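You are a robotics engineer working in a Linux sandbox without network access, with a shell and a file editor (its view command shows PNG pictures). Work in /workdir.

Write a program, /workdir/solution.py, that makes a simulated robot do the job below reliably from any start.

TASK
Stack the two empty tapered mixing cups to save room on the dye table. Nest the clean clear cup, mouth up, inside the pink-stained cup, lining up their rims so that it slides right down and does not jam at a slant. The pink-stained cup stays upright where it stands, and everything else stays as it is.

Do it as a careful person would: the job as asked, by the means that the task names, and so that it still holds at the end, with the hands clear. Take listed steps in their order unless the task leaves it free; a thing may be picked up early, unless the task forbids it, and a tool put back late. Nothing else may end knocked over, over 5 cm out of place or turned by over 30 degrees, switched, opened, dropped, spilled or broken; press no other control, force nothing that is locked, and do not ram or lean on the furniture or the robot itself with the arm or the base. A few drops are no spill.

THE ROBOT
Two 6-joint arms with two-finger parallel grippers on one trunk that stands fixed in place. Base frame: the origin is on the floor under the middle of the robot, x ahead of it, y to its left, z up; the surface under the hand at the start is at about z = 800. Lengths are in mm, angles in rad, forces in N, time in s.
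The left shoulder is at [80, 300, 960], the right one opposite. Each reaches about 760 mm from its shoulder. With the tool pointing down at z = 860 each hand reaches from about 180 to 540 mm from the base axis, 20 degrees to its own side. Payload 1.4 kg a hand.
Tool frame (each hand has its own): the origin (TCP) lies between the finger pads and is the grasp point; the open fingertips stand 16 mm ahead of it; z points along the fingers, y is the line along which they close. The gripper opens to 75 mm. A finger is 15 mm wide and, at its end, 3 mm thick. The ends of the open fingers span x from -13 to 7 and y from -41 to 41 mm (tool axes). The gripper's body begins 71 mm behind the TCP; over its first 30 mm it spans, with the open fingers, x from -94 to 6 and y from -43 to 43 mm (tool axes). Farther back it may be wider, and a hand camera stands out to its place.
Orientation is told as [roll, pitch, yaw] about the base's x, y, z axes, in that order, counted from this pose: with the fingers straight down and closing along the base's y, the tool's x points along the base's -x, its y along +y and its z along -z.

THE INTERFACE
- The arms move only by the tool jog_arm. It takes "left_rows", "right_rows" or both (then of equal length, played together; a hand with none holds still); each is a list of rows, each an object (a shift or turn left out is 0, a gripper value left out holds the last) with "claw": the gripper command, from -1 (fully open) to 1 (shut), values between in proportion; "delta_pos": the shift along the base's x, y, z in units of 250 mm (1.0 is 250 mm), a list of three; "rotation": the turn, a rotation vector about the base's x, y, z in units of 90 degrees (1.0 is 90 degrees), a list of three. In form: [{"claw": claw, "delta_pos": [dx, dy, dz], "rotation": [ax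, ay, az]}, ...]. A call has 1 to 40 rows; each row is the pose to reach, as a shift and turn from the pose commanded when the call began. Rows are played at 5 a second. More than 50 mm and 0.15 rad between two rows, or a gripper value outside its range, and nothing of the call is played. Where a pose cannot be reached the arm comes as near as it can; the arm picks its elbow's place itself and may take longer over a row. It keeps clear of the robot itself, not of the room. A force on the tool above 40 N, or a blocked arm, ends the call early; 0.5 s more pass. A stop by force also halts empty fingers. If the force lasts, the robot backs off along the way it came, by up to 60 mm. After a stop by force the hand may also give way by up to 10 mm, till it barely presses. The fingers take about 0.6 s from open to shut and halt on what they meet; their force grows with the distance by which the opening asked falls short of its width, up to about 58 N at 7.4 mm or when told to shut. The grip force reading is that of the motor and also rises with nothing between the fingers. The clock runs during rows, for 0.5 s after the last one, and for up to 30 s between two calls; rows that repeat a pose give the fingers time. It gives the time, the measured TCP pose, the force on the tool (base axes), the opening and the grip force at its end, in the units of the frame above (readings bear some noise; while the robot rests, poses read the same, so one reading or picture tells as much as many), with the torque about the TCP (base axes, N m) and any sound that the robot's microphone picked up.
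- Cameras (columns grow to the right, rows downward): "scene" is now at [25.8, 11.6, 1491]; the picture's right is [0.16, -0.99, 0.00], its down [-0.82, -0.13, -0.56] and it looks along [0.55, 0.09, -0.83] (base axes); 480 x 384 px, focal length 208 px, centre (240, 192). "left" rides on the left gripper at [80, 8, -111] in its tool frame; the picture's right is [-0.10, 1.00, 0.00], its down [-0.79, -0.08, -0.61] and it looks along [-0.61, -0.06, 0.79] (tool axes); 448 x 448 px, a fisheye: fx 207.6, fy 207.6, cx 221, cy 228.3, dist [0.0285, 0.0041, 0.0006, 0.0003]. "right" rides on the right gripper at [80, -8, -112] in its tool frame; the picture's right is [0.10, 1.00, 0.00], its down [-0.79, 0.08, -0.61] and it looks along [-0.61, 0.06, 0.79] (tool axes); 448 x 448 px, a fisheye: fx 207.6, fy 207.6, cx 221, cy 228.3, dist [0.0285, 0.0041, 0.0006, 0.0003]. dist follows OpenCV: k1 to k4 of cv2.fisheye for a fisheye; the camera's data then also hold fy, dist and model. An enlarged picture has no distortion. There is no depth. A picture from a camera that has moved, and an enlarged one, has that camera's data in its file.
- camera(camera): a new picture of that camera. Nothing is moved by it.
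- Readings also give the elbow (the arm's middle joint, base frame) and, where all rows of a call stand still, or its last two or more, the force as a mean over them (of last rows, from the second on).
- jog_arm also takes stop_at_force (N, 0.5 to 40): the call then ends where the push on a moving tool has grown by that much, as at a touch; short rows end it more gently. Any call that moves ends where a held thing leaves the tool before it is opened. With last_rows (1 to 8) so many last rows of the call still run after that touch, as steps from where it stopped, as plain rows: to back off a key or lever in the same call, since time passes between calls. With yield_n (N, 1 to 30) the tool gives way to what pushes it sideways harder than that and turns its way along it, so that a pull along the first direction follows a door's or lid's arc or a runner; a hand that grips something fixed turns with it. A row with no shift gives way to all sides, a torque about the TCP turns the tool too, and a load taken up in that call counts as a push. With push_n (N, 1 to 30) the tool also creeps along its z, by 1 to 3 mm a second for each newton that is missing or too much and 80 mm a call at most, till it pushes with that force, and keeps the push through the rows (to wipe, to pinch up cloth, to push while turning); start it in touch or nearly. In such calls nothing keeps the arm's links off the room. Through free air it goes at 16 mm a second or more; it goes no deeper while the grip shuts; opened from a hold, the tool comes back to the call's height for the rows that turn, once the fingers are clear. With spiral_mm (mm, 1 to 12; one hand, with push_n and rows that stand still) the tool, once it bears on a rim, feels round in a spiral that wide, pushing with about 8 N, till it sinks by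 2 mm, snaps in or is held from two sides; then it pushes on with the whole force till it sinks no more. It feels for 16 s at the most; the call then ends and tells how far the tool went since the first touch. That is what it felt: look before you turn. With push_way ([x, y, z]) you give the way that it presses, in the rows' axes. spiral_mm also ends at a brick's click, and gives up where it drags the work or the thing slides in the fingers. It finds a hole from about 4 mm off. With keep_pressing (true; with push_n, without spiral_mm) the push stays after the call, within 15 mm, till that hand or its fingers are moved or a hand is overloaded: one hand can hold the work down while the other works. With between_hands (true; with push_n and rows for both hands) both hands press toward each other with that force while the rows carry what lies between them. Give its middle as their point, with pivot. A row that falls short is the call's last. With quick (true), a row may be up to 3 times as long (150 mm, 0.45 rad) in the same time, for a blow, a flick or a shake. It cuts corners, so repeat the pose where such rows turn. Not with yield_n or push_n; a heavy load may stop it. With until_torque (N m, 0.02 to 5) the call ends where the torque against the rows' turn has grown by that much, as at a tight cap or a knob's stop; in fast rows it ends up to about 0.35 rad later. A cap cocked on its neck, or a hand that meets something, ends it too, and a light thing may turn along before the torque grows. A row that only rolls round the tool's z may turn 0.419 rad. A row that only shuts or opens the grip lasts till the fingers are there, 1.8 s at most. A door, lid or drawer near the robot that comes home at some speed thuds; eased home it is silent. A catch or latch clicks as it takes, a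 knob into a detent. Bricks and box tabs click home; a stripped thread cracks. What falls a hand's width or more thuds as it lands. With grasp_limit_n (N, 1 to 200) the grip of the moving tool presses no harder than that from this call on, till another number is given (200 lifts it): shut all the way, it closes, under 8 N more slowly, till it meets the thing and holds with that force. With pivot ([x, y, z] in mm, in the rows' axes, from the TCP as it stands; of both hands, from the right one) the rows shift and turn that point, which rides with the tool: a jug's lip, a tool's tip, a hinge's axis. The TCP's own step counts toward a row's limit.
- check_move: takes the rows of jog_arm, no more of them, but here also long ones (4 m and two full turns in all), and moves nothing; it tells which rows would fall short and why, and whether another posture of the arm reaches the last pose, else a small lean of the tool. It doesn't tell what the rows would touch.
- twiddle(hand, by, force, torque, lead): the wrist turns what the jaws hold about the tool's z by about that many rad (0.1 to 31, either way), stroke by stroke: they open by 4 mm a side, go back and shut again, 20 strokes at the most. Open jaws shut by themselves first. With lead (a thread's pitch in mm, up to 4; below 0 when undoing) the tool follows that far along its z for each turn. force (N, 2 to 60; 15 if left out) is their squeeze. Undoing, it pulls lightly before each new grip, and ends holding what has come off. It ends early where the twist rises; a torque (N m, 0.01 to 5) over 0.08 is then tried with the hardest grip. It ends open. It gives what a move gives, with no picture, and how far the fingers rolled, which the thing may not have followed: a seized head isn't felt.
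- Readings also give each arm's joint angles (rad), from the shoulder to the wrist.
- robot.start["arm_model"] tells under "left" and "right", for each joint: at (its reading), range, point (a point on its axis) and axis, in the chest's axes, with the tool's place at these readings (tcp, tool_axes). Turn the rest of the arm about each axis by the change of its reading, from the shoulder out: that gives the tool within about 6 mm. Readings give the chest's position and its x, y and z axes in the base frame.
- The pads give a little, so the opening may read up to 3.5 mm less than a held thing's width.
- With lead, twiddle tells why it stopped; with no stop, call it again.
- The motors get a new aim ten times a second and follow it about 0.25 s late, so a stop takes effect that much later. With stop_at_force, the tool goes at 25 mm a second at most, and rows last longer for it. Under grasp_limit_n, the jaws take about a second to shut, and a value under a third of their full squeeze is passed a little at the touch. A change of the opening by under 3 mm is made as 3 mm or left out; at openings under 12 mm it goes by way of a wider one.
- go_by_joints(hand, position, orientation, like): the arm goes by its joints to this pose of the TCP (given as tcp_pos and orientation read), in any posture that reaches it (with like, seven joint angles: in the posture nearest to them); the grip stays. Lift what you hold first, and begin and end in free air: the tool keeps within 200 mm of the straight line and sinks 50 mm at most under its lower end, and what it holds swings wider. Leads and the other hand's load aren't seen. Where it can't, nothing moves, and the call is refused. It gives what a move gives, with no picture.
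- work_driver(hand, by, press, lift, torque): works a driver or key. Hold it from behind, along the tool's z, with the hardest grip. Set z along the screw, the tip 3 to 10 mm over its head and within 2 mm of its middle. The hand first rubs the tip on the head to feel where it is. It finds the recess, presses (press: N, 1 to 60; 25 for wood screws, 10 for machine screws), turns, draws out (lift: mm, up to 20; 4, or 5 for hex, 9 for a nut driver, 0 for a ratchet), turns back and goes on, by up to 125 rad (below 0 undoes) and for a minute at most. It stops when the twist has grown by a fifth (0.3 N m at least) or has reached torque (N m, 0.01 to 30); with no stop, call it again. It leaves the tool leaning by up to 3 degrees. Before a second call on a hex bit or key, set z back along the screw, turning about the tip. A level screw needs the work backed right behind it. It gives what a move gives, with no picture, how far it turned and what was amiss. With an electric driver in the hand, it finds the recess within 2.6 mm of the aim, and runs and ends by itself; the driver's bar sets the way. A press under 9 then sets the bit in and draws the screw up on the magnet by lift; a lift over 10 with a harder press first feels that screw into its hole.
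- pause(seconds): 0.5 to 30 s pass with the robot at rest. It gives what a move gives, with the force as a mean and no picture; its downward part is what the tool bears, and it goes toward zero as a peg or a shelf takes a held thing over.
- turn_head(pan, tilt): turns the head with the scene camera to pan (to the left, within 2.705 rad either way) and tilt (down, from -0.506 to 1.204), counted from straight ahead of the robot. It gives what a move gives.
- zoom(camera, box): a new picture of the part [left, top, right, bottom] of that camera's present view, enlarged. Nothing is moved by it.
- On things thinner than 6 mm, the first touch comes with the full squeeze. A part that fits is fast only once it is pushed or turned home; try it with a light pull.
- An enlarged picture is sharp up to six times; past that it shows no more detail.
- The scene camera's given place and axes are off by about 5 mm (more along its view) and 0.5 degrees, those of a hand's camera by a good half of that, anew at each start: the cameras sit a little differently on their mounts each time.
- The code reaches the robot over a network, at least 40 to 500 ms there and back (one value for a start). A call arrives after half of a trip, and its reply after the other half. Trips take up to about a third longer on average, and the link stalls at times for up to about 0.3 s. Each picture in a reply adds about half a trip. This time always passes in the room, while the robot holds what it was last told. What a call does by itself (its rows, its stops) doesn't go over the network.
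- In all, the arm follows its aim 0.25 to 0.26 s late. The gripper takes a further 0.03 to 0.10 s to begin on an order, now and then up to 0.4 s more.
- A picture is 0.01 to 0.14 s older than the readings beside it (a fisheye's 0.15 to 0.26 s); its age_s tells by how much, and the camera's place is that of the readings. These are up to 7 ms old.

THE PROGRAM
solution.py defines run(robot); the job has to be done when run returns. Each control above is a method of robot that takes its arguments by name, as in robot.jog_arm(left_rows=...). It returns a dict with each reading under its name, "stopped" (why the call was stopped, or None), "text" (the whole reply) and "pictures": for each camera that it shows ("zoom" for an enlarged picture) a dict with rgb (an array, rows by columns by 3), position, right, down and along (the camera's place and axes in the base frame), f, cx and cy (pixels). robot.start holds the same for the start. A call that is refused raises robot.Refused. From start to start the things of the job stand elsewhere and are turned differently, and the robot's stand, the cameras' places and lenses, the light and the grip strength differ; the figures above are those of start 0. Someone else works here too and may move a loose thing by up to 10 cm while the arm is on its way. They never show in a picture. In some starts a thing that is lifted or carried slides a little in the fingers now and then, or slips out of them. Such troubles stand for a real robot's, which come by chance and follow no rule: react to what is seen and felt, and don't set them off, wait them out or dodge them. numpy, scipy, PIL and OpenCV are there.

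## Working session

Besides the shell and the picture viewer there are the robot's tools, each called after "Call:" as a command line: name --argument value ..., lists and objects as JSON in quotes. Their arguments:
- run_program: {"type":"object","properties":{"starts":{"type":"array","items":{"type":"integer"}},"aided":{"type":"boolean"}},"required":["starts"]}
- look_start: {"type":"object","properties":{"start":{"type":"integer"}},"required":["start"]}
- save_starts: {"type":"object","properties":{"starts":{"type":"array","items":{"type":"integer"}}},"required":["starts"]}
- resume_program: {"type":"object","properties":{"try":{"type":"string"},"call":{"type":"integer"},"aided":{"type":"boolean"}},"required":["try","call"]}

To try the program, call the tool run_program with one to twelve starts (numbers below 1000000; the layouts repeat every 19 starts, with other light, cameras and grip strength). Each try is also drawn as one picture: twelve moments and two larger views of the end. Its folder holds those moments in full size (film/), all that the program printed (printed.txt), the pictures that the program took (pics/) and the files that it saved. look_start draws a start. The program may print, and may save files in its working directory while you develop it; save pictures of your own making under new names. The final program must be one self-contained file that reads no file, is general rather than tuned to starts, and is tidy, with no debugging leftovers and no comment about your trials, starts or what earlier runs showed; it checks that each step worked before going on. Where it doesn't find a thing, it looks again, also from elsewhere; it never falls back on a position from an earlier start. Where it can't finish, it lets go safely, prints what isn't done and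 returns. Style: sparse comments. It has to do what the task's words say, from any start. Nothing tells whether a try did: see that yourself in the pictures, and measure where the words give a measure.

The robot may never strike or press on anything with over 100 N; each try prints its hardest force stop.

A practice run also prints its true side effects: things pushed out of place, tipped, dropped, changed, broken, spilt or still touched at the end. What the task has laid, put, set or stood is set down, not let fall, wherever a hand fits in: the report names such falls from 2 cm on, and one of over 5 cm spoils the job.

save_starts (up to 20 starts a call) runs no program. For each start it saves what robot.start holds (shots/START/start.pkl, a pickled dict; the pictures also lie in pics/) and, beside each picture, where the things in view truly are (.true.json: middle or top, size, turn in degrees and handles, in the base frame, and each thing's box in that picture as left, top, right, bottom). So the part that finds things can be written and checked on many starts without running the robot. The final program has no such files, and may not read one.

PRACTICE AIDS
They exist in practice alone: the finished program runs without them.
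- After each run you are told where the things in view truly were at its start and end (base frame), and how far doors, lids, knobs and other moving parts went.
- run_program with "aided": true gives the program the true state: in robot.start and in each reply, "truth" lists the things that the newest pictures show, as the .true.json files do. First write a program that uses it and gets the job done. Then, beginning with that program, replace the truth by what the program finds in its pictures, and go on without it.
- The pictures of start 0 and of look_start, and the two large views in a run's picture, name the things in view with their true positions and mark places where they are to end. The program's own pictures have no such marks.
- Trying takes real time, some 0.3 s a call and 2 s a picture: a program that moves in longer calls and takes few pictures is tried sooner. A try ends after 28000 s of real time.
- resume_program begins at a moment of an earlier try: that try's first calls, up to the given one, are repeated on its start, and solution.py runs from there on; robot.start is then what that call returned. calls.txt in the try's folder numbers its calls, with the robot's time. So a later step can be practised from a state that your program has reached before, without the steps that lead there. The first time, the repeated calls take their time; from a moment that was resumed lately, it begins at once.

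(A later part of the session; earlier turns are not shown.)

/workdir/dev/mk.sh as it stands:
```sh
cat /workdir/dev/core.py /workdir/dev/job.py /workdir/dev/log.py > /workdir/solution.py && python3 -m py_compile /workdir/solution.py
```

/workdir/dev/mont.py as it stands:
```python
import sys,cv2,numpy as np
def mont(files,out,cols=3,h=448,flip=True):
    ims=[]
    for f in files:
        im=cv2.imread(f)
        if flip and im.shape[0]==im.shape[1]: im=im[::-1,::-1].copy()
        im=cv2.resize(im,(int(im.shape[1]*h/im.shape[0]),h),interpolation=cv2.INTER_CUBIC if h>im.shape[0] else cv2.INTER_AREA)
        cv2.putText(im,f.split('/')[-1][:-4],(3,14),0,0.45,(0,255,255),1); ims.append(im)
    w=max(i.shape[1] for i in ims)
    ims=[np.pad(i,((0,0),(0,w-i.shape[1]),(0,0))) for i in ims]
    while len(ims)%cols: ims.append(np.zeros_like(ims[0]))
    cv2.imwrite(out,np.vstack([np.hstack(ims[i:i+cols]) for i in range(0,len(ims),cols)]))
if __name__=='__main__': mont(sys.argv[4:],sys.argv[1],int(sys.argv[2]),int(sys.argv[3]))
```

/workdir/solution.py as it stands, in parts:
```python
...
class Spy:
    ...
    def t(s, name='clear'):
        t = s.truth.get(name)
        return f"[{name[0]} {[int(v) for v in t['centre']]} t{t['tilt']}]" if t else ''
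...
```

Call:
run_program --starts '[21,24,26,28,29,30]' --aided true

```text
start 21: the program ran to its end; ended at 82 s after 46 calls; force stops 0; side effects: none; picture: runs/014_start21/film.png
truly, at the start (base frame, mm): clear mixing cup middle [570.0, -144.0, 840.0], turned -173.0 degrees; stained mixing cup middle [598.0, -18.0, 841.0], turned -92.0 degrees; jar lid middle [401.0, -300.0, 888.0], turned -90.0 degrees; lemon yellow dye jar middle [401.0, -300.0, 846.0], turned -90.0 degrees; white cotton square middle [464.0, 232.0, 801.0], its own corners [[330.0, 353.0, 802.0], [338.0, 116.0, 801.0], [581.0, 119.0, 801.0], [574.0, 356.0, 802.0]], 100% lying open; jar lid middle [427.0, -218.0, 888.0], turned -90.0 degrees; fuchsia dye jar middle [427.0, -218.0, 846.0], turned -90.0 degrees; turquoise dye jar middle [449.0, -367.0, 846.0], turned -90.0 degrees; yellow dye bottle middle [552.0, -267.0, 885.0], turned -90.0 degrees; round dye tub middle [446.0, -501.0, 846.0], turned -80.0 degrees; pink cloth bundle middle [446.0, -502.0, 834.0]; fuchsia dye bottle middle [556.0, -336.0, 885.0], turned -90.0 degrees; nozzle cap middle [552.0, -267.0, 982.0], turned -90.0 degrees; nozzle cap middle [556.0, -336.0, 982.0], turned -90.0 degrees; turquoise dye bottle middle [610.0, -295.0, 885.0], turned -90.0 degrees; nozzle cap middle [610.0, -295.0, 982.0], turned -90.0 degrees
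truly, at the end (base frame, mm): clear mixing cup middle [596.0, -17.0, 849.0], turned -163.0 degrees; stained mixing cup middle [596.0, -17.0, 841.0], turned -92.0 degrees; jar lid middle [401.0, -300.0, 888.0], turned -90.0 degrees; lemon yellow dye jar middle [401.0, -300.0, 846.0], turned -90.0 degrees; jar lid middle [427.0, -218.0, 888.0], turned -90.0 degrees; fuchsia dye jar middle [427.0, -218.0, 846.0], turned -90.0 degrees; turquoise dye jar middle [449.0, -367.0, 846.0], turned -90.0 degrees; white cotton square middle [464.0, 232.0, 801.0], its own corners [[330.0, 353.0, 802.0], [338.0, 116.0, 801.0], [581.0, 119.0, 801.0], [574.0, 356.0, 802.0]], 100% lying open; yellow dye bottle middle [552.0, -267.0, 885.0], turned -90.0 degrees; round dye tub middle [446.0, -501.0, 846.0], turned -80.0 degrees; pink cloth bundle middle [446.0, -502.0, 834.0]; fuchsia dye bottle middle [556.0, -336.0, 885.0], turned -90.0 degrees; nozzle cap middle [552.0, -267.0, 982.0], turned -90.0 degrees; nozzle cap middle [556.0, -336.0, 982.0], turned -90.0 degrees; turquoise dye bottle middle [610.0, -295.0, 885.0], turned -90.0 degrees; nozzle cap middle [610.0, -295.0, 982.0], turned -90.0 degrees
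The clear cup is nested in the pink-stained cup.

start 24: the program ran to its end; ended at 81 s after 45 calls; force stops 0; side effects: none; picture: runs/014_start24/film.png
truly, at the start (base frame, mm): clear mixing cup middle [526.0, -10.0, 840.0], turned -26.0 degrees; stained mixing cup middle [648.0, 51.0, 841.0], turned 53.0 degrees; jar lid middle [499.0, -267.0, 888.0], turned -90.0 degrees; jar lid middle [451.0, -200.0, 888.0], turned -90.0 degrees; turquoise dye jar middle [499.0, -267.0, 846.0], turned -90.0 degrees; lemon yellow dye jar middle [451.0, -200.0, 846.0], turned -90.0 degrees; white cotton square middle [514.0, 332.0, 801.0], its own corners [[380.0, 453.0, 802.0], [388.0, 216.0, 801.0], [631.0, 219.0, 801.0], [624.0, 456.0, 802.0]], 100% lying open; round dye tub middle [496.0, -401.0, 846.0], turned -80.0 degrees; pink cloth bundle middle [496.0, -402.0, 834.0]; jar lid middle [477.0, -118.0, 888.0], turned -90.0 degrees; fuchsia dye jar middle [477.0, -118.0, 846.0], turned -90.0 degrees; fuchsia dye bottle middle [606.0, -236.0, 885.0], turned -90.0 degrees; nozzle cap middle [606.0, -236.0, 982.0], turned -90.0 degrees; yellow dye bottle middle [602.0, -167.0, 885.0], turned -90.0 degrees; nozzle cap middle [602.0, -167.0, 982.0], turned -90.0 degrees; red nozzle tip middle [602.0, -167.0, 1003.0], turned -90.0 degrees
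truly, at the end (base frame, mm): clear mixing cup middle [647.0, 51.0, 849.0], turned -20.0 degrees; stained mixing cup middle [647.0, 51.0, 841.0], turned 53.0 degrees; jar lid middle [499.0, -267.0, 888.0], turned -90.0 degrees; jar lid middle [451.0, -200.0, 888.0], turned -90.0 degrees; turquoise dye jar middle [499.0, -267.0, 846.0], turned -90.0 degrees; lemon yellow dye jar middle [451.0, -200.0, 846.0], turned -90.0 degrees; round dye tub middle [496.0, -401.0, 846.0], turned -80.0 degrees; pink cloth bundle middle [496.0, -402.0, 834.0]; white cotton square middle [514.0, 332.0, 801.0], its own corners [[380.0, 453.0, 802.0], [388.0, 216.0, 801.0], [631.0, 219.0, 801.0], [624.0, 456.0, 802.0]], 100% lying open; jar lid middle [477.0, -118.0, 888.0], turned -90.0 degrees; fuchsia dye jar middle [477.0, -118.0, 846.0], turned -90.0 degrees; fuchsia dye bottle middle [606.0, -236.0, 885.0], turned -90.0 degrees; nozzle cap middle [606.0, -236.0, 982.0], turned -90.0 degrees; yellow dye bottle middle [602.0, -167.0, 885.0], turned -90.0 degrees; nozzle cap middle [602.0, -167.0, 982.0], turned -90.0 degrees; red nozzle tip middle [602.0, -167.0, 1003.0], turned -90.0 degrees
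The clear cup is nested in the pink-stained cup.

start 26: the program ran to its end; ended at 84 s after 46 calls; force stops 0; side effects: none; picture: runs/014_start26/film.png
truly, at the start (base frame, mm): clear mixing cup middle [519.0, -117.0, 840.0], turned -91.0 degrees; stained mixing cup middle [638.0, -15.0, 841.0], turned 47.0 degrees; jar lid middle [401.0, -300.0, 888.0], turned -90.0 degrees; lemon yellow dye jar middle [401.0, -300.0, 846.0], turned -90.0 degrees; white cotton square middle [464.0, 232.0, 801.0], its own corners [[330.0, 353.0, 802.0], [338.0, 116.0, 801.0], [581.0, 119.0, 801.0], [574.0, 356.0, 802.0]], 100% lying open; jar lid middle [427.0, -218.0, 888.0], turned -90.0 degrees; fuchsia dye jar middle [427.0, -218.0, 846.0], turned -90.0 degrees; turquoise dye jar middle [449.0, -367.0, 846.0], turned -90.0 degrees; round dye tub middle [446.0, -501.0, 846.0], turned -80.0 degrees; yellow dye bottle middle [552.0, -267.0, 885.0], turned -90.0 degrees; pink cloth bundle middle [446.0, -502.0, 834.0]; fuchsia dye bottle middle [556.0, -336.0, 885.0], turned -90.0 degrees; nozzle cap middle [552.0, -267.0, 982.0], turned -90.0 degrees; nozzle cap middle [556.0, -336.0, 982.0], turned -90.0 degrees; turquoise dye bottle middle [610.0, -295.0, 885.0], turned -90.0 degrees; nozzle cap middle [610.0, -295.0, 982.0], turned -90.0 degrees
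truly, at the end (base frame, mm): clear mixing cup middle [637.0, -15.0, 849.0], turned -77.0 degrees; stained mixing cup middle [637.0, -15.0, 841.0], turned 47.0 degrees; jar lid middle [401.0, -300.0, 888.0], turned -90.0 degrees; lemon yellow dye jar middle [401.0, -300.0, 846.0], turned -90.0 degrees; jar lid middle [427.0, -218.0, 888.0], turned -90.0 degrees; fuchsia dye jar middle [427.0, -218.0, 846.0], turned -90.0 degrees; jar lid middle [449.0, -367.0, 888.0], turned -90.0 degrees; turquoise dye jar middle [449.0, -367.0, 846.0], turned -90.0 degrees; white cotton square middle [464.0, 232.0, 801.0], its own corners [[330.0, 353.0, 802.0], [338.0, 116.0, 801.0], [581.0, 119.0, 801.0], [574.0, 356.0, 802.0]], 100% lying open; round dye tub middle [446.0, -501.0, 846.0], turned -80.0 degrees; yellow dye bottle middle [552.0, -267.0, 885.0], turned -90.0 degrees; pink cloth bundle middle [446.0, -502.0, 834.0]; fuchsia dye bottle middle [556.0, -336.0, 885.0], turned -90.0 degrees; nozzle cap middle [552.0, -267.0, 982.0], turned -90.0 degrees; nozzle cap middle [556.0, -336.0, 982.0], turned -90.0 degrees; turquoise dye bottle middle [610.0, -295.0, 885.0], turned -90.0 degrees
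The clear cup is nested in the pink-stained cup.

start 28: the program ran to its end; ended at 97 s after 47 calls; force stops 0; side effects: none; picture: runs/014_start28/film.png
truly, at the start (base frame, mm): clear mixing cup middle [470.0, 1.0, 840.0], turned 71.0 degrees; stained mixing cup middle [593.0, 48.0, 841.0], turned -81.0 degrees; white cotton square middle [464.0, 332.0, 801.0], its own corners [[330.0, 453.0, 802.0], [338.0, 216.0, 801.0], [581.0, 219.0, 801.0], [574.0, 456.0, 802.0]], 100% lying open; jar lid middle [401.0, -200.0, 888.0], turned -90.0 degrees; lemon yellow dye jar middle [401.0, -200.0, 846.0], turned -90.0 degrees; jar lid middle [449.0, -267.0, 888.0], turned -90.0 degrees; turquoise dye jar middle [449.0, -267.0, 846.0], turned -90.0 degrees; round dye tub middle [446.0, -401.0, 846.0], turned -80.0 degrees; pink cloth bundle middle [446.0, -402.0, 834.0]; jar lid middle [427.0, -118.0, 888.0], turned -90.0 degrees; fuchsia dye jar middle [427.0, -118.0, 846.0], turned -90.0 degrees; fuchsia dye bottle middle [556.0, -236.0, 885.0], turned -90.0 degrees; nozzle cap middle [556.0, -236.0, 982.0], turned -90.0 degrees; yellow dye bottle middle [552.0, -167.0, 885.0], turned -90.0 degrees; nozzle cap middle [552.0, -167.0, 982.0], turned -90.0 degrees; red nozzle tip middle [552.0, -167.0, 1003.0], turned -90.0 degrees
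truly, at the end (base frame, mm): clear mixing cup middle [593.0, 48.0, 849.0], turned 88.0 degrees; stained mixing cup middle [593.0, 48.0, 841.0], turned -80.0 degrees; jar lid middle [401.0, -200.0, 888.0], turned -90.0 degrees; lemon yellow dye jar middle [401.0, -200.0, 846.0], turned -90.0 degrees; jar lid middle [449.0, -267.0, 888.0], turned -90.0 degrees; turquoise dye jar middle [449.0, -267.0, 846.0], turned -90.0 degrees; round dye tub middle [446.0, -401.0, 846.0], turned -80.0 degrees; pink cloth bundle middle [446.0, -402.0, 834.0]; white cotton square middle [464.0, 332.0, 801.0], its own corners [[330.0, 453.0, 802.0], [338.0, 216.0, 801.0], [581.0, 219.0, 801.0], [574.0, 456.0, 802.0]], 100% lying open; jar lid middle [427.0, -118.0, 888.0], turned -90.0 degrees; fuchsia dye jar middle [427.0, -118.0, 846.0], turned -90.0 degrees; fuchsia dye bottle middle [556.0, -236.0, 885.0], turned -90.0 degrees; nozzle cap middle [556.0, -236.0, 982.0], turned -90.0 degrees; yellow dye bottle middle [552.0, -167.0, 885.0], turned -90.0 degrees; nozzle cap middle [552.0, -167.0, 982.0], turned -90.0 degrees; red nozzle tip middle [552.0, -167.0, 1003.0], turned -90.0 degrees
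The clear cup is nested in the pink-stained cup.

start 29: the program ran to its end; ended at 81 s after 43 calls; force stops 0; side effects: none; picture: runs/014_start29/film.png
truly, at the start (base frame, mm): clear mixing cup middle [500.0, -62.0, 840.0], turned 172.0 degrees; stained mixing cup middle [622.0, 96.0, 841.0], turned -72.0 degrees; jar lid middle [401.0, -250.0, 888.0], turned -90.0 degrees; white cotton square middle [464.0, 282.0, 801.0], its own corners [[330.0, 403.0, 802.0], [338.0, 166.0, 801.0], [581.0, 169.0, 801.0], [574.0, 406.0, 802.0]], 100% lying open; lemon yellow dye jar middle [401.0, -250.0, 846.0], turned -90.0 degrees; jar lid middle [449.0, -317.0, 888.0], turned -90.0 degrees; turquoise dye jar middle [449.0, -317.0, 846.0], turned -90.0 degrees; jar lid middle [427.0, -168.0, 888.0], turned -90.0 degrees; fuchsia dye jar middle [427.0, -168.0, 846.0], turned -90.0 degrees; round dye tub middle [446.0, -451.0, 846.0], turned -80.0 degrees; pink cloth bundle middle [446.0, -452.0, 834.0]; fuchsia dye bottle middle [556.0, -286.0, 885.0], turned -90.0 degrees; yellow dye bottle middle [552.0, -217.0, 885.0], turned -90.0 degrees; nozzle cap middle [556.0, -286.0, 982.0], turned -90.0 degrees; nozzle cap middle [552.0, -217.0, 982.0], turned -90.0 degrees; red nozzle tip middle [552.0, -217.0, 1003.0], turned -90.0 degrees
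truly, at the end (base frame, mm): clear mixing cup middle [621.0, 96.0, 850.0], turned -164.0 degrees; stained mixing cup middle [621.0, 97.0, 841.0], turned -70.0 degrees; jar lid middle [401.0, -250.0, 888.0], turned -90.0 degrees; lemon yellow dye jar middle [401.0, -250.0, 846.0], turned -90.0 degrees; jar lid middle [449.0, -317.0, 888.0], turned -90.0 degrees; turquoise dye jar middle [449.0, -317.0, 846.0], turned -90.0 degrees; white cotton square middle [464.0, 282.0, 801.0], its own corners [[330.0, 403.0, 802.0], [338.0, 166.0, 801.0], [581.0, 169.0, 801.0], [574.0, 406.0, 802.0]], 100% lying open; jar lid middle [427.0, -168.0, 888.0], turned -90.0 degrees; fuchsia dye jar middle [427.0, -168.0, 846.0], turned -90.0 degrees; round dye tub middle [446.0, -451.0, 846.0], turned -80.0 degrees; pink cloth bundle middle [446.0, -452.0, 834.0]; fuchsia dye bottle middle [556.0, -286.0, 885.0], turned -90.0 degrees; yellow dye bottle middle [552.0, -217.0, 885.0], turned -90.0 degrees; nozzle cap middle [556.0, -286.0, 982.0], turned -90.0 degrees; nozzle cap middle [552.0, -217.0, 982.0], turned -90.0 degrees; red nozzle tip middle [552.0, -217.0, 1003.0], turned -90.0 degrees
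The clear cup is nested in the pink-stained cup.

start 30: the program ran to its end; ended at 295 s after 188 calls; force stops 0; side effects: mixing cup tipped; cup tipped; mixing cup was pushed out of place; picture: runs/014_start30/film.png
truly, at the start (base frame, mm): clear mixing cup middle [452.0, -99.0, 840.0], turned -11.0 degrees; stained mixing cup middle [599.0, 36.0, 841.0], turned 73.0 degrees; jar lid middle [351.0, -300.0, 888.0], turned -90.0 degrees; lemon yellow dye jar middle [351.0, -300.0, 846.0], turned -90.0 degrees; jar lid middle [399.0, -367.0, 888.0], turned -90.0 degrees; white cotton square middle [414.0, 232.0, 801.0], its own corners [[280.0, 353.0, 802.0], [288.0, 116.0, 801.0], [531.0, 119.0, 801.0], [524.0, 356.0, 802.0]], 100% lying open; turquoise dye jar middle [399.0, -367.0, 846.0], turned -90.0 degrees; round dye tub middle [396.0, -501.0, 846.0], turned -80.0 degrees; pink cloth bundle middle [396.0, -502.0, 834.0]; jar lid middle [377.0, -218.0, 888.0], turned -90.0 degrees; fuchsia dye jar middle [377.0, -218.0, 846.0], turned -90.0 degrees; fuchsia dye bottle middle [506.0, -336.0, 885.0], turned -90.0 degrees; nozzle cap middle [506.0, -336.0, 982.0], turned -90.0 degrees; yellow dye bottle middle [502.0, -267.0, 885.0], turned -90.0 degrees; nozzle cap middle [502.0, -267.0, 982.0], turned -90.0 degrees; red nozzle tip middle [502.0, -267.0, 1003.0], turned -90.0 degrees
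truly, at the end (base frame, mm): clear mixing cup middle [608.0, 53.0, 836.0], turned -19.0 degrees; stained mixing cup middle [603.0, 46.0, 835.0], turned 118.0 degrees; jar lid middle [351.0, -300.0, 888.0], turned -90.0 degrees; lemon yellow dye jar middle [351.0, -300.0, 846.0], turned -90.0 degrees; jar lid middle [399.0, -367.0, 888.0], turned -90.0 degrees; turquoise dye jar middle [399.0, -367.0, 846.0], turned -90.0 degrees; round dye tub middle [396.0, -501.0, 846.0], turned -80.0 degrees; pink cloth bundle middle [396.0, -502.0, 834.0]; jar lid middle [377.0, -218.0, 888.0], turned -90.0 degrees; fuchsia dye jar middle [377.0, -218.0, 846.0], turned -90.0 degrees; white cotton square middle [414.0, 232.0, 801.0], its own corners [[280.0, 353.0, 802.0], [288.0, 116.0, 801.0], [531.0, 119.0, 801.0], [524.0, 356.0, 802.0]], 100% lying open; fuchsia dye bottle middle [506.0, -336.0, 885.0], turned -90.0 degrees; nozzle cap middle [506.0, -336.0, 982.0], turned -90.0 degrees; yellow dye bottle middle [502.0, -267.0, 885.0], turned -90.0 degrees; nozzle cap middle [502.0, -267.0, 982.0], turned -90.0 degrees; red nozzle tip middle [502.0, -267.0, 1003.0], turned -90.0 degrees
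Not done: the clear cup is not nested in the pink-stained cup, since the pink-stained cup is not in sight
```

```bash
cd /workdir && head -50 runs/014_start30/log.txt | cut -c1-190; grep -h cand runs/014_start2*/log.txt | cut -c1-80
```

```text
4 cand [605.9  45.6 800. ] 0.68 stained 0.72 clear 0.54 [c [452, -99, 840] t0] [s [599, 36, 841] t0]
5 cand [458.2 -90.1 800. ] 0.84 stained 0.28 clear 0.80 [c [452, -99, 840] t0] [s [599, 36, 841] t0]
5 pitch 64.00 [ 0.7 -0.7 -0. ] [c [452, -99, 840] t0] [s [599, 36, 841] t0]
8 calib 0.83 [ 1.  -1.5 -6.2] [c [452, -99, 840] t0] [s [599, 36, 841] t0]
9 sight clear mouth [ 454.8 -108.   891. ] off [ -3.6 -17.7  10.9] lean [-2.7  0.6] tool [ 10.1 -17.1  74.2] 0.64 [c [452, -99, 840] t0] [s [599, 36, 841] t0]
11 sight clear mouth [ 451.9 -108.8  890.9] off [-1.1 -1.2  1.8] lean [-0.8 -0.4] tool [-28.8  -3.   39. ] 0.60 [c [452, -99, 840] t0] [s [599, 36, 841] t0]
13 sight clear mouth [ 451.7 -108.9  890.8] off [-0.2 -0.2  0.2] lean [-0.2 -0.2] tool [-19.4  -1.5  23.2] 0.56 [c [452, -99, 840] t0] [s [599, 36, 841] t0]
15 sight clear mouth [ 451.9 -111.4  891.2] off [ 0.2 -2.5  0.4] lean [ 0.1 -0. ] tool [-7.8 -1.4  5.3] 0.55 [c [454, -101, 840] t0] [s [599, 36, 841] t0]
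17 held [ 447.2 -104.9  886.5] tool [-7.9  0.1  5.2] lean [-0.1 -0.1] [ -0.3 -25.5] 0.65 70.60 6.60 [c [455, -100, 840] t0] [s [599, 36, 841] t0]
19 held [ 446.9 -104.7  908.4] tool [-7.9  0.2  5.2] lean [-0.1 -0.2] [ -0.2 -25.6] 0.66 70.60 7.00 [c [454, -100, 861] t0] [s [599, 36, 841] t0]
21 held [ 447.  -103.8  996.2] tool [-8.   0.   5.3] lean [-0.1 -0.5] [ -0.4 -25.5] 0.60 70.60 6.80 [c [453, -100, 949] t0] [s [599, 36, 841] t0]
23 held [596.9  47.5 992. ] tool [-9.  -0.2  5.8] lean [1.4 0.9] [  0.8 -25.1] 0.61 69.40 7.20 [c [603, 47, 949] t3] [s [599, 36, 841] t0]
24 sight stained mouth [599.2  34.6 891.1] off [ -6. -11.   8.] lean [ 0.3 -1.5] tool [86.7 -9.7 52.4] 0.61 [c [603, 47, 949] t3] [s [599, 36, 841] t0]
26 held [591.2  38.  973.3] tool [-8.9 -0.1  5.7] lean [ 0.7 -0. ] [  0.9 -25.3] 0.64 69.40 7.30 [c [598, 42, 930] t1] [s [599, 36, 841] t0]
27 sight stained mouth [598.2  29.6 891.3] off [-1.8 -3.2 -0. ] lean [-0.1 -0.7] tool [68.5 -5.2 45.8] 0.65 [c [598, 42, 930] t1] [s [599, 36, 841] t0]
27 gap 92 [ 0.9  4.5 87.2] [-0.3  4.1 90.2] [c [598, 42, 930] t1] [s [599, 36, 841] t0]
29 held [589.6  35.1 974.7] tool [-8.9 -0.   5.7] lean [ 0.5 -0.2] [  0.9 -25.4] 0.64 69.40 7.40 [c [597, 39, 931] t1] [s [599, 36, 841] t0]
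30 sight stained mouth [598.5  29.3 892.6] off [0.2 0.1 1.2] lean [-0.2 -0.3] tool [68.7 -2.4 46.4] 0.64 [c [597, 39, 931] t1] [s [599, 36, 841] t0]
30 gap 92 [-0.9  1.6 87.6] [-1.9  1.7 90.6] [c [597, 39, 931] t1] [s [599, 36, 841] t0]
32 held [588.8  32.7 931.8] tool [-8.9 -0.1  5.8] lean [ 0.7 -0.5] [  0.8 -25.3] 0.63 69.40 7.30 [c [596, 37, 889] t1] [s [599, 36, 841] t0]
33 sight stained mouth [598.2  28.6 891.6] off [-0.4 -0.6 -1. ] lean [-0.3 -0.2] tool [31.  -0.  27.3] 0.65 [c [596, 37, 888] t1] [s [599, 36, 841] t0]
33 gap 48 [-1.3 -0.2 45.3] [-2.7  0.2 48.3] [c [596, 37, 888] t1] [s [599, 36, 841] t0]
35 held [589.1  33.9 931.2] tool [-8.8 -0.1  5.7] lean [0.5 0. ] [  0.9 -25.3] 0.62 69.40 7.40 [c [595, 36, 887] t1] [s [599, 36, 841] t0]
36 sight stained mouth [598.9  30.4 892.7] off [0.7 1.8 1.1] lean [-0.5 -0.2] tool [29.8  0.8 26.4] 0.66 [c [595, 36, 887] t1] [s [599, 36, 841] t0]
36 gap 48 [-1.6 -0.6 43.9] [-2.9 -0.9 46.9] [c [595, 36, 887] t1] [s [599, 36, 841] t0]
38 held [591.1  35.5 934.2] tool [-8.9 -0.1  5.8] lean [0.2 0. ] [  0.9 -25.2] 0.63 69.40 7.00 [c [597, 37, 890] t1] [s [599, 36, 841] t0]
39 sight stained mouth [599.4  31.5 892.7] off [0.6 1.1 0.1] lean [-0.3 -0.2] tool [33.3 -0.5 26.5] 0.65 [c [598, 37, 890] t1] [s [599, 36, 841] t0]
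39 gap 48 [-0.  -0.3 47. ] [-0.7 -0.5 50. ] [c [598, 37, 890] t1] [s [599, 36, 841] t0]
41 held [590.4  35.8 906.1] tool [-9.  -0.1  5.9] lean [ 0.5 -0.4] [  0.9 -25.1] 0.65 69.40 7.10 [c [597, 38, 863] t1] [s [598, 37, 841] t0]
42 sight stained mouth [597.8  31.7 891.5] off [-1.6  0.2 -1.2] lean [-0.1  0.1] tool [ 9.2 -0.7 14.1] 0.61 [c [597, 38, 863] t1] [s [598, 37, 841] t0]
42 gap 0.54 [ 0.9 -0.1 19.9] [-0.2  0.3 22.9] [c [597, 38, 863] t1] [s [598, 37, 841] t0]
46 sight stained mouth [612.5  37.2 897.1] off [14.8  5.5  5.7] lean [1.5 0.4] tool [28.5 11.4 70.2] 0.31 [c [608, 53, 836] t82] [s [603, 46, 835] t81]
46 SETBACK attempt a cup is not where it was seen [c [608, 53, 836] t82] [s [603, 46, 835] t81]
57 cand [ 383.4 -210.2  800.1] 0.46 stained 0.39 clear 0.44 [c [608, 53, 836] t82] [s [603, 46, 835] t81]
68 cand [ 404.6 -239.1  805. ] 0.48 stained 0.31 clear 0.38 [c [608, 53, 836] t82] [s [603, 46, 835] t81]
69 cand [ 387.  -202.2  783.7] 0.53 stained 0.36 clear 0.49 [c [608, 53, 836] t82] [s [603, 46, 835] t81]
70 cand [396.9 -80.6 821.1] 0.50 stained 0.39 clear 0.47 [c [608, 53, 836] t82] [s [603, 46, 835] t81]
73 cand [393.8 -24.1 825.6] 0.46 stained 0.30 clear 0.40 [c [608, 53, 836] t82] [s [603, 46, 835] t81]
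74 SETBACK attempt the pink-stained cup is not in sight [c [608, 53, 836] t82] [s [603, 46, 835] t81]
84 cand [ 383.6 -210.2  800.1] 0.47 stained 0.37 clear 0.43 [c [608, 53, 836] t82] [s [603, 46, 835] t81]
95 cand [ 388.6 -224.7  806.3] 0.45 stained 0.35 clear 0.49 [c [608, 53, 836] t82] [s [603, 46, 835] t81]
96 cand [ 389.8 -262.1  802. ] 0.43 stained 0.31 clear 0.40 [c [608, 53, 836] t82] [s [603, 46, 835] t81]
97 cand [386.1 -94.2 818.9] 0.47 stained 0.35 clear 0.46 [c [608, 53, 836] t82] [s [603, 46, 835] t81]
99 cand [ 850.4 -222.2  834.8] 0.51 stained 0.18 clear 0.30 [c [608, 53, 836] t82] [s [603, 46, 835] t81]
101 cand [401.6 -27.  820.7] 0.49 stained 0.29 clear 0.44 [c [608, 53, 836] t82] [s [603, 46, 835] t81]
102 cand [430.  -47.4 819.8] 0.43 stained 0.27 clear 0.31 [c [608, 53, 836] t82] [s [603, 46, 835] t81]
103 SETBACK attempt the pink-stained cup is not in sight [c [608, 53, 836] t82] [s [603, 46, 835] t81]
113 cand [ 383.5 -210.2  800.1] 0.47 stained 0.38 clear 0.45 [c [608, 53, 836] t82] [s [603, 46, 835] t81]
124 cand [ 404.4 -240.5  805.1] 0.46 stained 0.35 clear 0.39 [c [608, 53, 836] t82] [s [603, 46, 835] t81]
125 cand [ 386.8 -196.1  792.7] 0.50 stained 0.33 clear 0.47 [c [608, 53, 836] t82] [s [603, 46, 835] t81]
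4 cand [614.5 -24.8 800.2] 0.62 stained 0.64 clear 0.53 [c [570, -144, 840] t0] 
5 cand [ 584.4 -150.8  800.2] 0.75 stained 0.27 clear 0.67 [c [570, -144, 840] t
4 cand [666.   58.4 800.2] 0.54 stained 0.56 clear 0.52 [c [526, -10, 840] t0] [
5 cand [539.4  -4.6 800.4] 0.73 stained 0.33 clear 0.63 [c [526, -10, 840] t0] [
4 cand [636.  -13.5 799.9] 0.71 stained 0.73 clear 0.54 [c [519, -117, 840] t0] 
5 cand [ 516.7 -114.4  799.9] 0.80 stained 0.27 clear 0.78 [c [519, -117, 840] t
4 cand [587.2  49.2 799.9] 0.62 stained 0.70 clear 0.55 [c [470, 1, 840] t0] [s 
5 cand [464.9   1.9 799.8] 0.80 stained 0.27 clear 0.75 [c [470, 1, 840] t0] [s 
4 cand [614.   95.9 799.8] 0.67 stained 0.76 clear 0.54 [c [500, -62, 840] t0] [
5 cand [494.7 -61.3 799.8] 0.79 stained 0.28 clear 0.76 [c [500, -62, 840] t0] [
```

```bash
cd /workdir && sed -n 40,47p runs/014_start30/calls.txt; ls runs/014_start30/pics | sed -n 24,36p | tr '\n' ' '; ls runs/014_start30/film; cat runs/014_start30/printed.txt; python3 dev/ov.py 3 520 014_start30:41r,42r,46r
```

```text
40 77.1 s jog_arm
41 77.3 s zoom
42 78.3 s zoom
43 81.1 s jog_arm
44 84.2 s jog_arm
45 86.9 s jog_arm
46 87.1 s zoom
47 89.6 s jog_arm
019_zoom.png 021_zoom.json 021_zoom.png 024_zoom.json 024_zoom.png 027_zoom.json 027_zoom.png 030_zoom.json 030_zoom.png 031_zoom.json 031_zoom.png 034_zoom.json 034_zoom.png 00_0s.png
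01_20s.png
02_59s.png
03_84s.png
04_109s.png
05_133s.png
06_162s.png
07_186s.png
08_223s.png
09_248s.png
10_271s.png
11_295s.png
Not done: the clear cup is not nested in the pink-stained cup, since the pink-stained cup is not in sight
```

View /tmp/a.png

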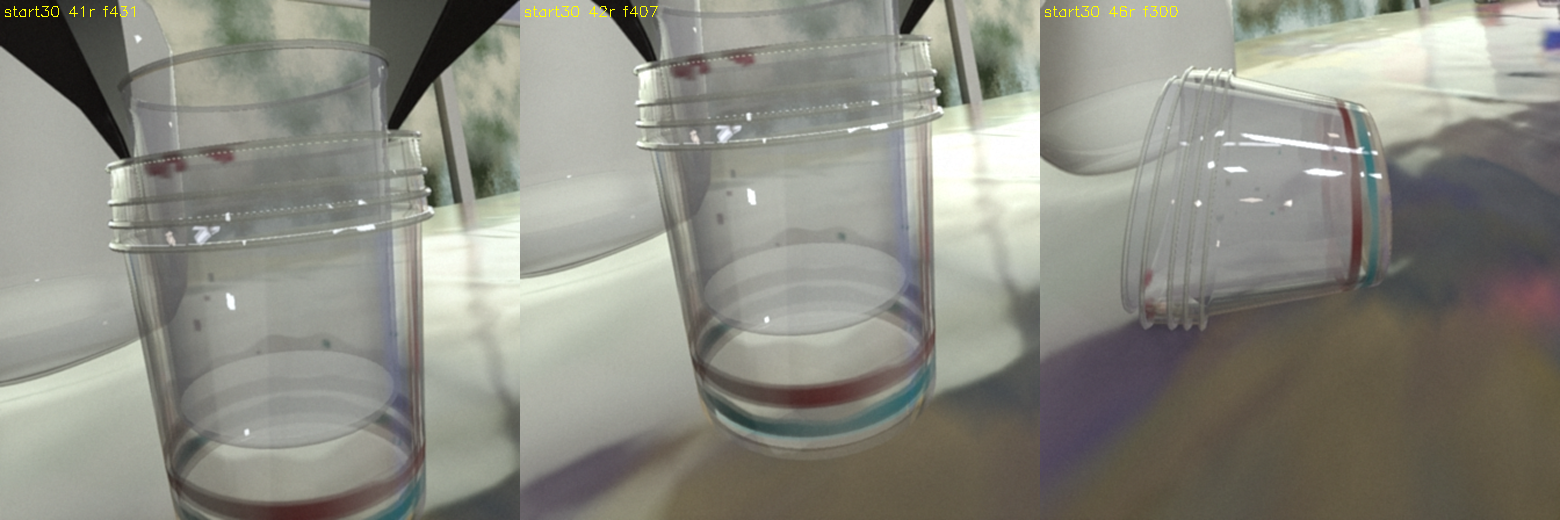

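```bash
cd /workdir && cat > dev/e9.py <<'E'
def _run(robot):
    def snap(tag):
        r = robot.zoom(camera='left', box=[222, 90, 224, 330]); p = r['pictures']['zoom']
        cv2.imwrite(tag+'.png', p['rgb'][::-1, ::-1, ::-1])
        l = robot.last; print(tag, l['left_tcp_pos'], l['left_opening'], l['left_gripper_force'], l['left_force'], robot.t(), robot.t('stained'))
    robot.pause(seconds=0.5); snap('a')
    robot.jog_arm(left_rows=[{'claw': -1}]*5); snap('b')
    for i in range(4):
        robot.jog_arm(left_rows=[{'delta_pos': [0, 0, k*4/250]} for k in (1, 2, 3, 3, 3)]); snap('c%d' % i)
E
sh dev/mk.sh; cat dev/e9.py >> solution.py
```

```text
(no output)
```

Call:
resume_program --try "014_start30" --call 42 --aided true

```text
start 30: the program ran to its end; ended at 90 s after 12 calls; force stops 0; side effects: mixing cup was pushed out of place; cup is still touched; cup does not stay where it was left; mixing cup does not stay where it was left; picture: runs/015_start30/film.png
truly, at the start (base frame, mm): clear mixing cup middle [452.0, -99.0, 840.0], turned -11.0 degrees; stained mixing cup middle [599.0, 36.0, 841.0], turned 73.0 degrees; jar lid middle [351.0, -300.0, 888.0], turned -90.0 degrees; lemon yellow dye jar middle [351.0, -300.0, 846.0], turned -90.0 degrees; jar lid middle [399.0, -367.0, 888.0], turned -90.0 degrees; white cotton square middle [414.0, 232.0, 801.0], its own corners [[280.0, 353.0, 802.0], [288.0, 116.0, 801.0], [531.0, 119.0, 801.0], [524.0, 356.0, 802.0]], 100% lying open; turquoise dye jar middle [399.0, -367.0, 846.0], turned -90.0 degrees; round dye tub middle [396.0, -501.0, 846.0], turned -80.0 degrees; pink cloth bundle middle [396.0, -502.0, 834.0]; jar lid middle [377.0, -218.0, 888.0], turned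 -90.0 degrees; fuchsia dye jar middle [377.0, -218.0, 846.0], turned -90.0 degrees; fuchsia dye bottle middle [506.0, -336.0, 885.0], turned -90.0 degrees; nozzle cap middle [506.0, -336.0, 982.0], turned -90.0 degrees; yellow dye bottle middle [502.0, -267.0, 885.0], turned -90.0 degrees; nozzle cap middle [502.0, -267.0, 982.0], turned -90.0 degrees; red nozzle tip middle [502.0, -267.0, 1003.0], turned -90.0 degrees
truly, at the end (base frame, mm): clear mixing cup middle [581.0, 15.0, 856.0], turned 15.0 degrees; stained mixing cup middle [578.0, 11.0, 850.0], turned 77.0 degrees; jar lid middle [351.0, -300.0, 888.0], turned -90.0 degrees; lemon yellow dye jar middle [351.0, -300.0, 846.0], turned -90.0 degrees; jar lid middle [399.0, -367.0, 888.0], turned -90.0 degrees; turquoise dye jar middle [399.0, -367.0, 846.0], turned -90.0 degrees; round dye tub middle [396.0, -501.0, 846.0], turned -80.0 degrees; pink cloth bundle middle [396.0, -502.0, 834.0]; jar lid middle [377.0, -218.0, 888.0], turned -90.0 degrees; fuchsia dye jar middle [377.0, -218.0, 846.0], turned -90.0 degrees; water jug middle [789.0, 92.0, 929.0], turned -68.0 degrees; fuchsia dye bottle middle [506.0, -336.0, 885.0], turned -90.0 degrees; nozzle cap middle [506.0, -336.0, 982.0], turned -90.0 degrees; yellow dye bottle middle [502.0, -267.0, 885.0], turned -90.0 degrees; jug cap middle [798.0, 69.0, 1055.0], turned -68.0 degrees; nozzle cap middle [502.0, -267.0, 982.0], turned -90.0 degrees
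a [590.3, 35.8, 906.1] 69.4 7.4 [0.4, -0.3, 1.5] [c [597, 38, 863] t1] [s [598, 37, 841] t0]
b [590.7, 36.3, 906.3] 74.9 0.0 [-1.1, -0.3, 1.5] [c [599, 35, 849] t1] [s [598, 34, 842] t0]
c0 [590.6, 36.5, 906.9] 74.9 0.1 [-0.1, -0.3, -2.5] [c [599, 35, 849] t1] [s [598, 34, 841] t0]
c1 [587.3, 38.3, 910.7] 74.9 0.0 [0.2, -0.1, -2.7] [c [593, 36, 851] t4] [s [593, 35, 843] t3]
c2 [587.4, 38.1, 921.0] 74.9 0.0 [0.3, -0.1, -2.4] [c [588, 30, 855] t15] [s [587, 27, 847] t14]
c3 [588.2, 38.1, 932.8] 74.9 0.0 [-0.5, -0.3, -3.2] [c [581, 15, 856] t33] [s [578, 11, 850] t33]
```

```bash
cd /workdir/runs/015_start30 && python3 ../../dev/mont.py /tmp/a.png 3 520 a.png b.png c0.png c1.png c2.png c3.png
```

```text
(no output)
```

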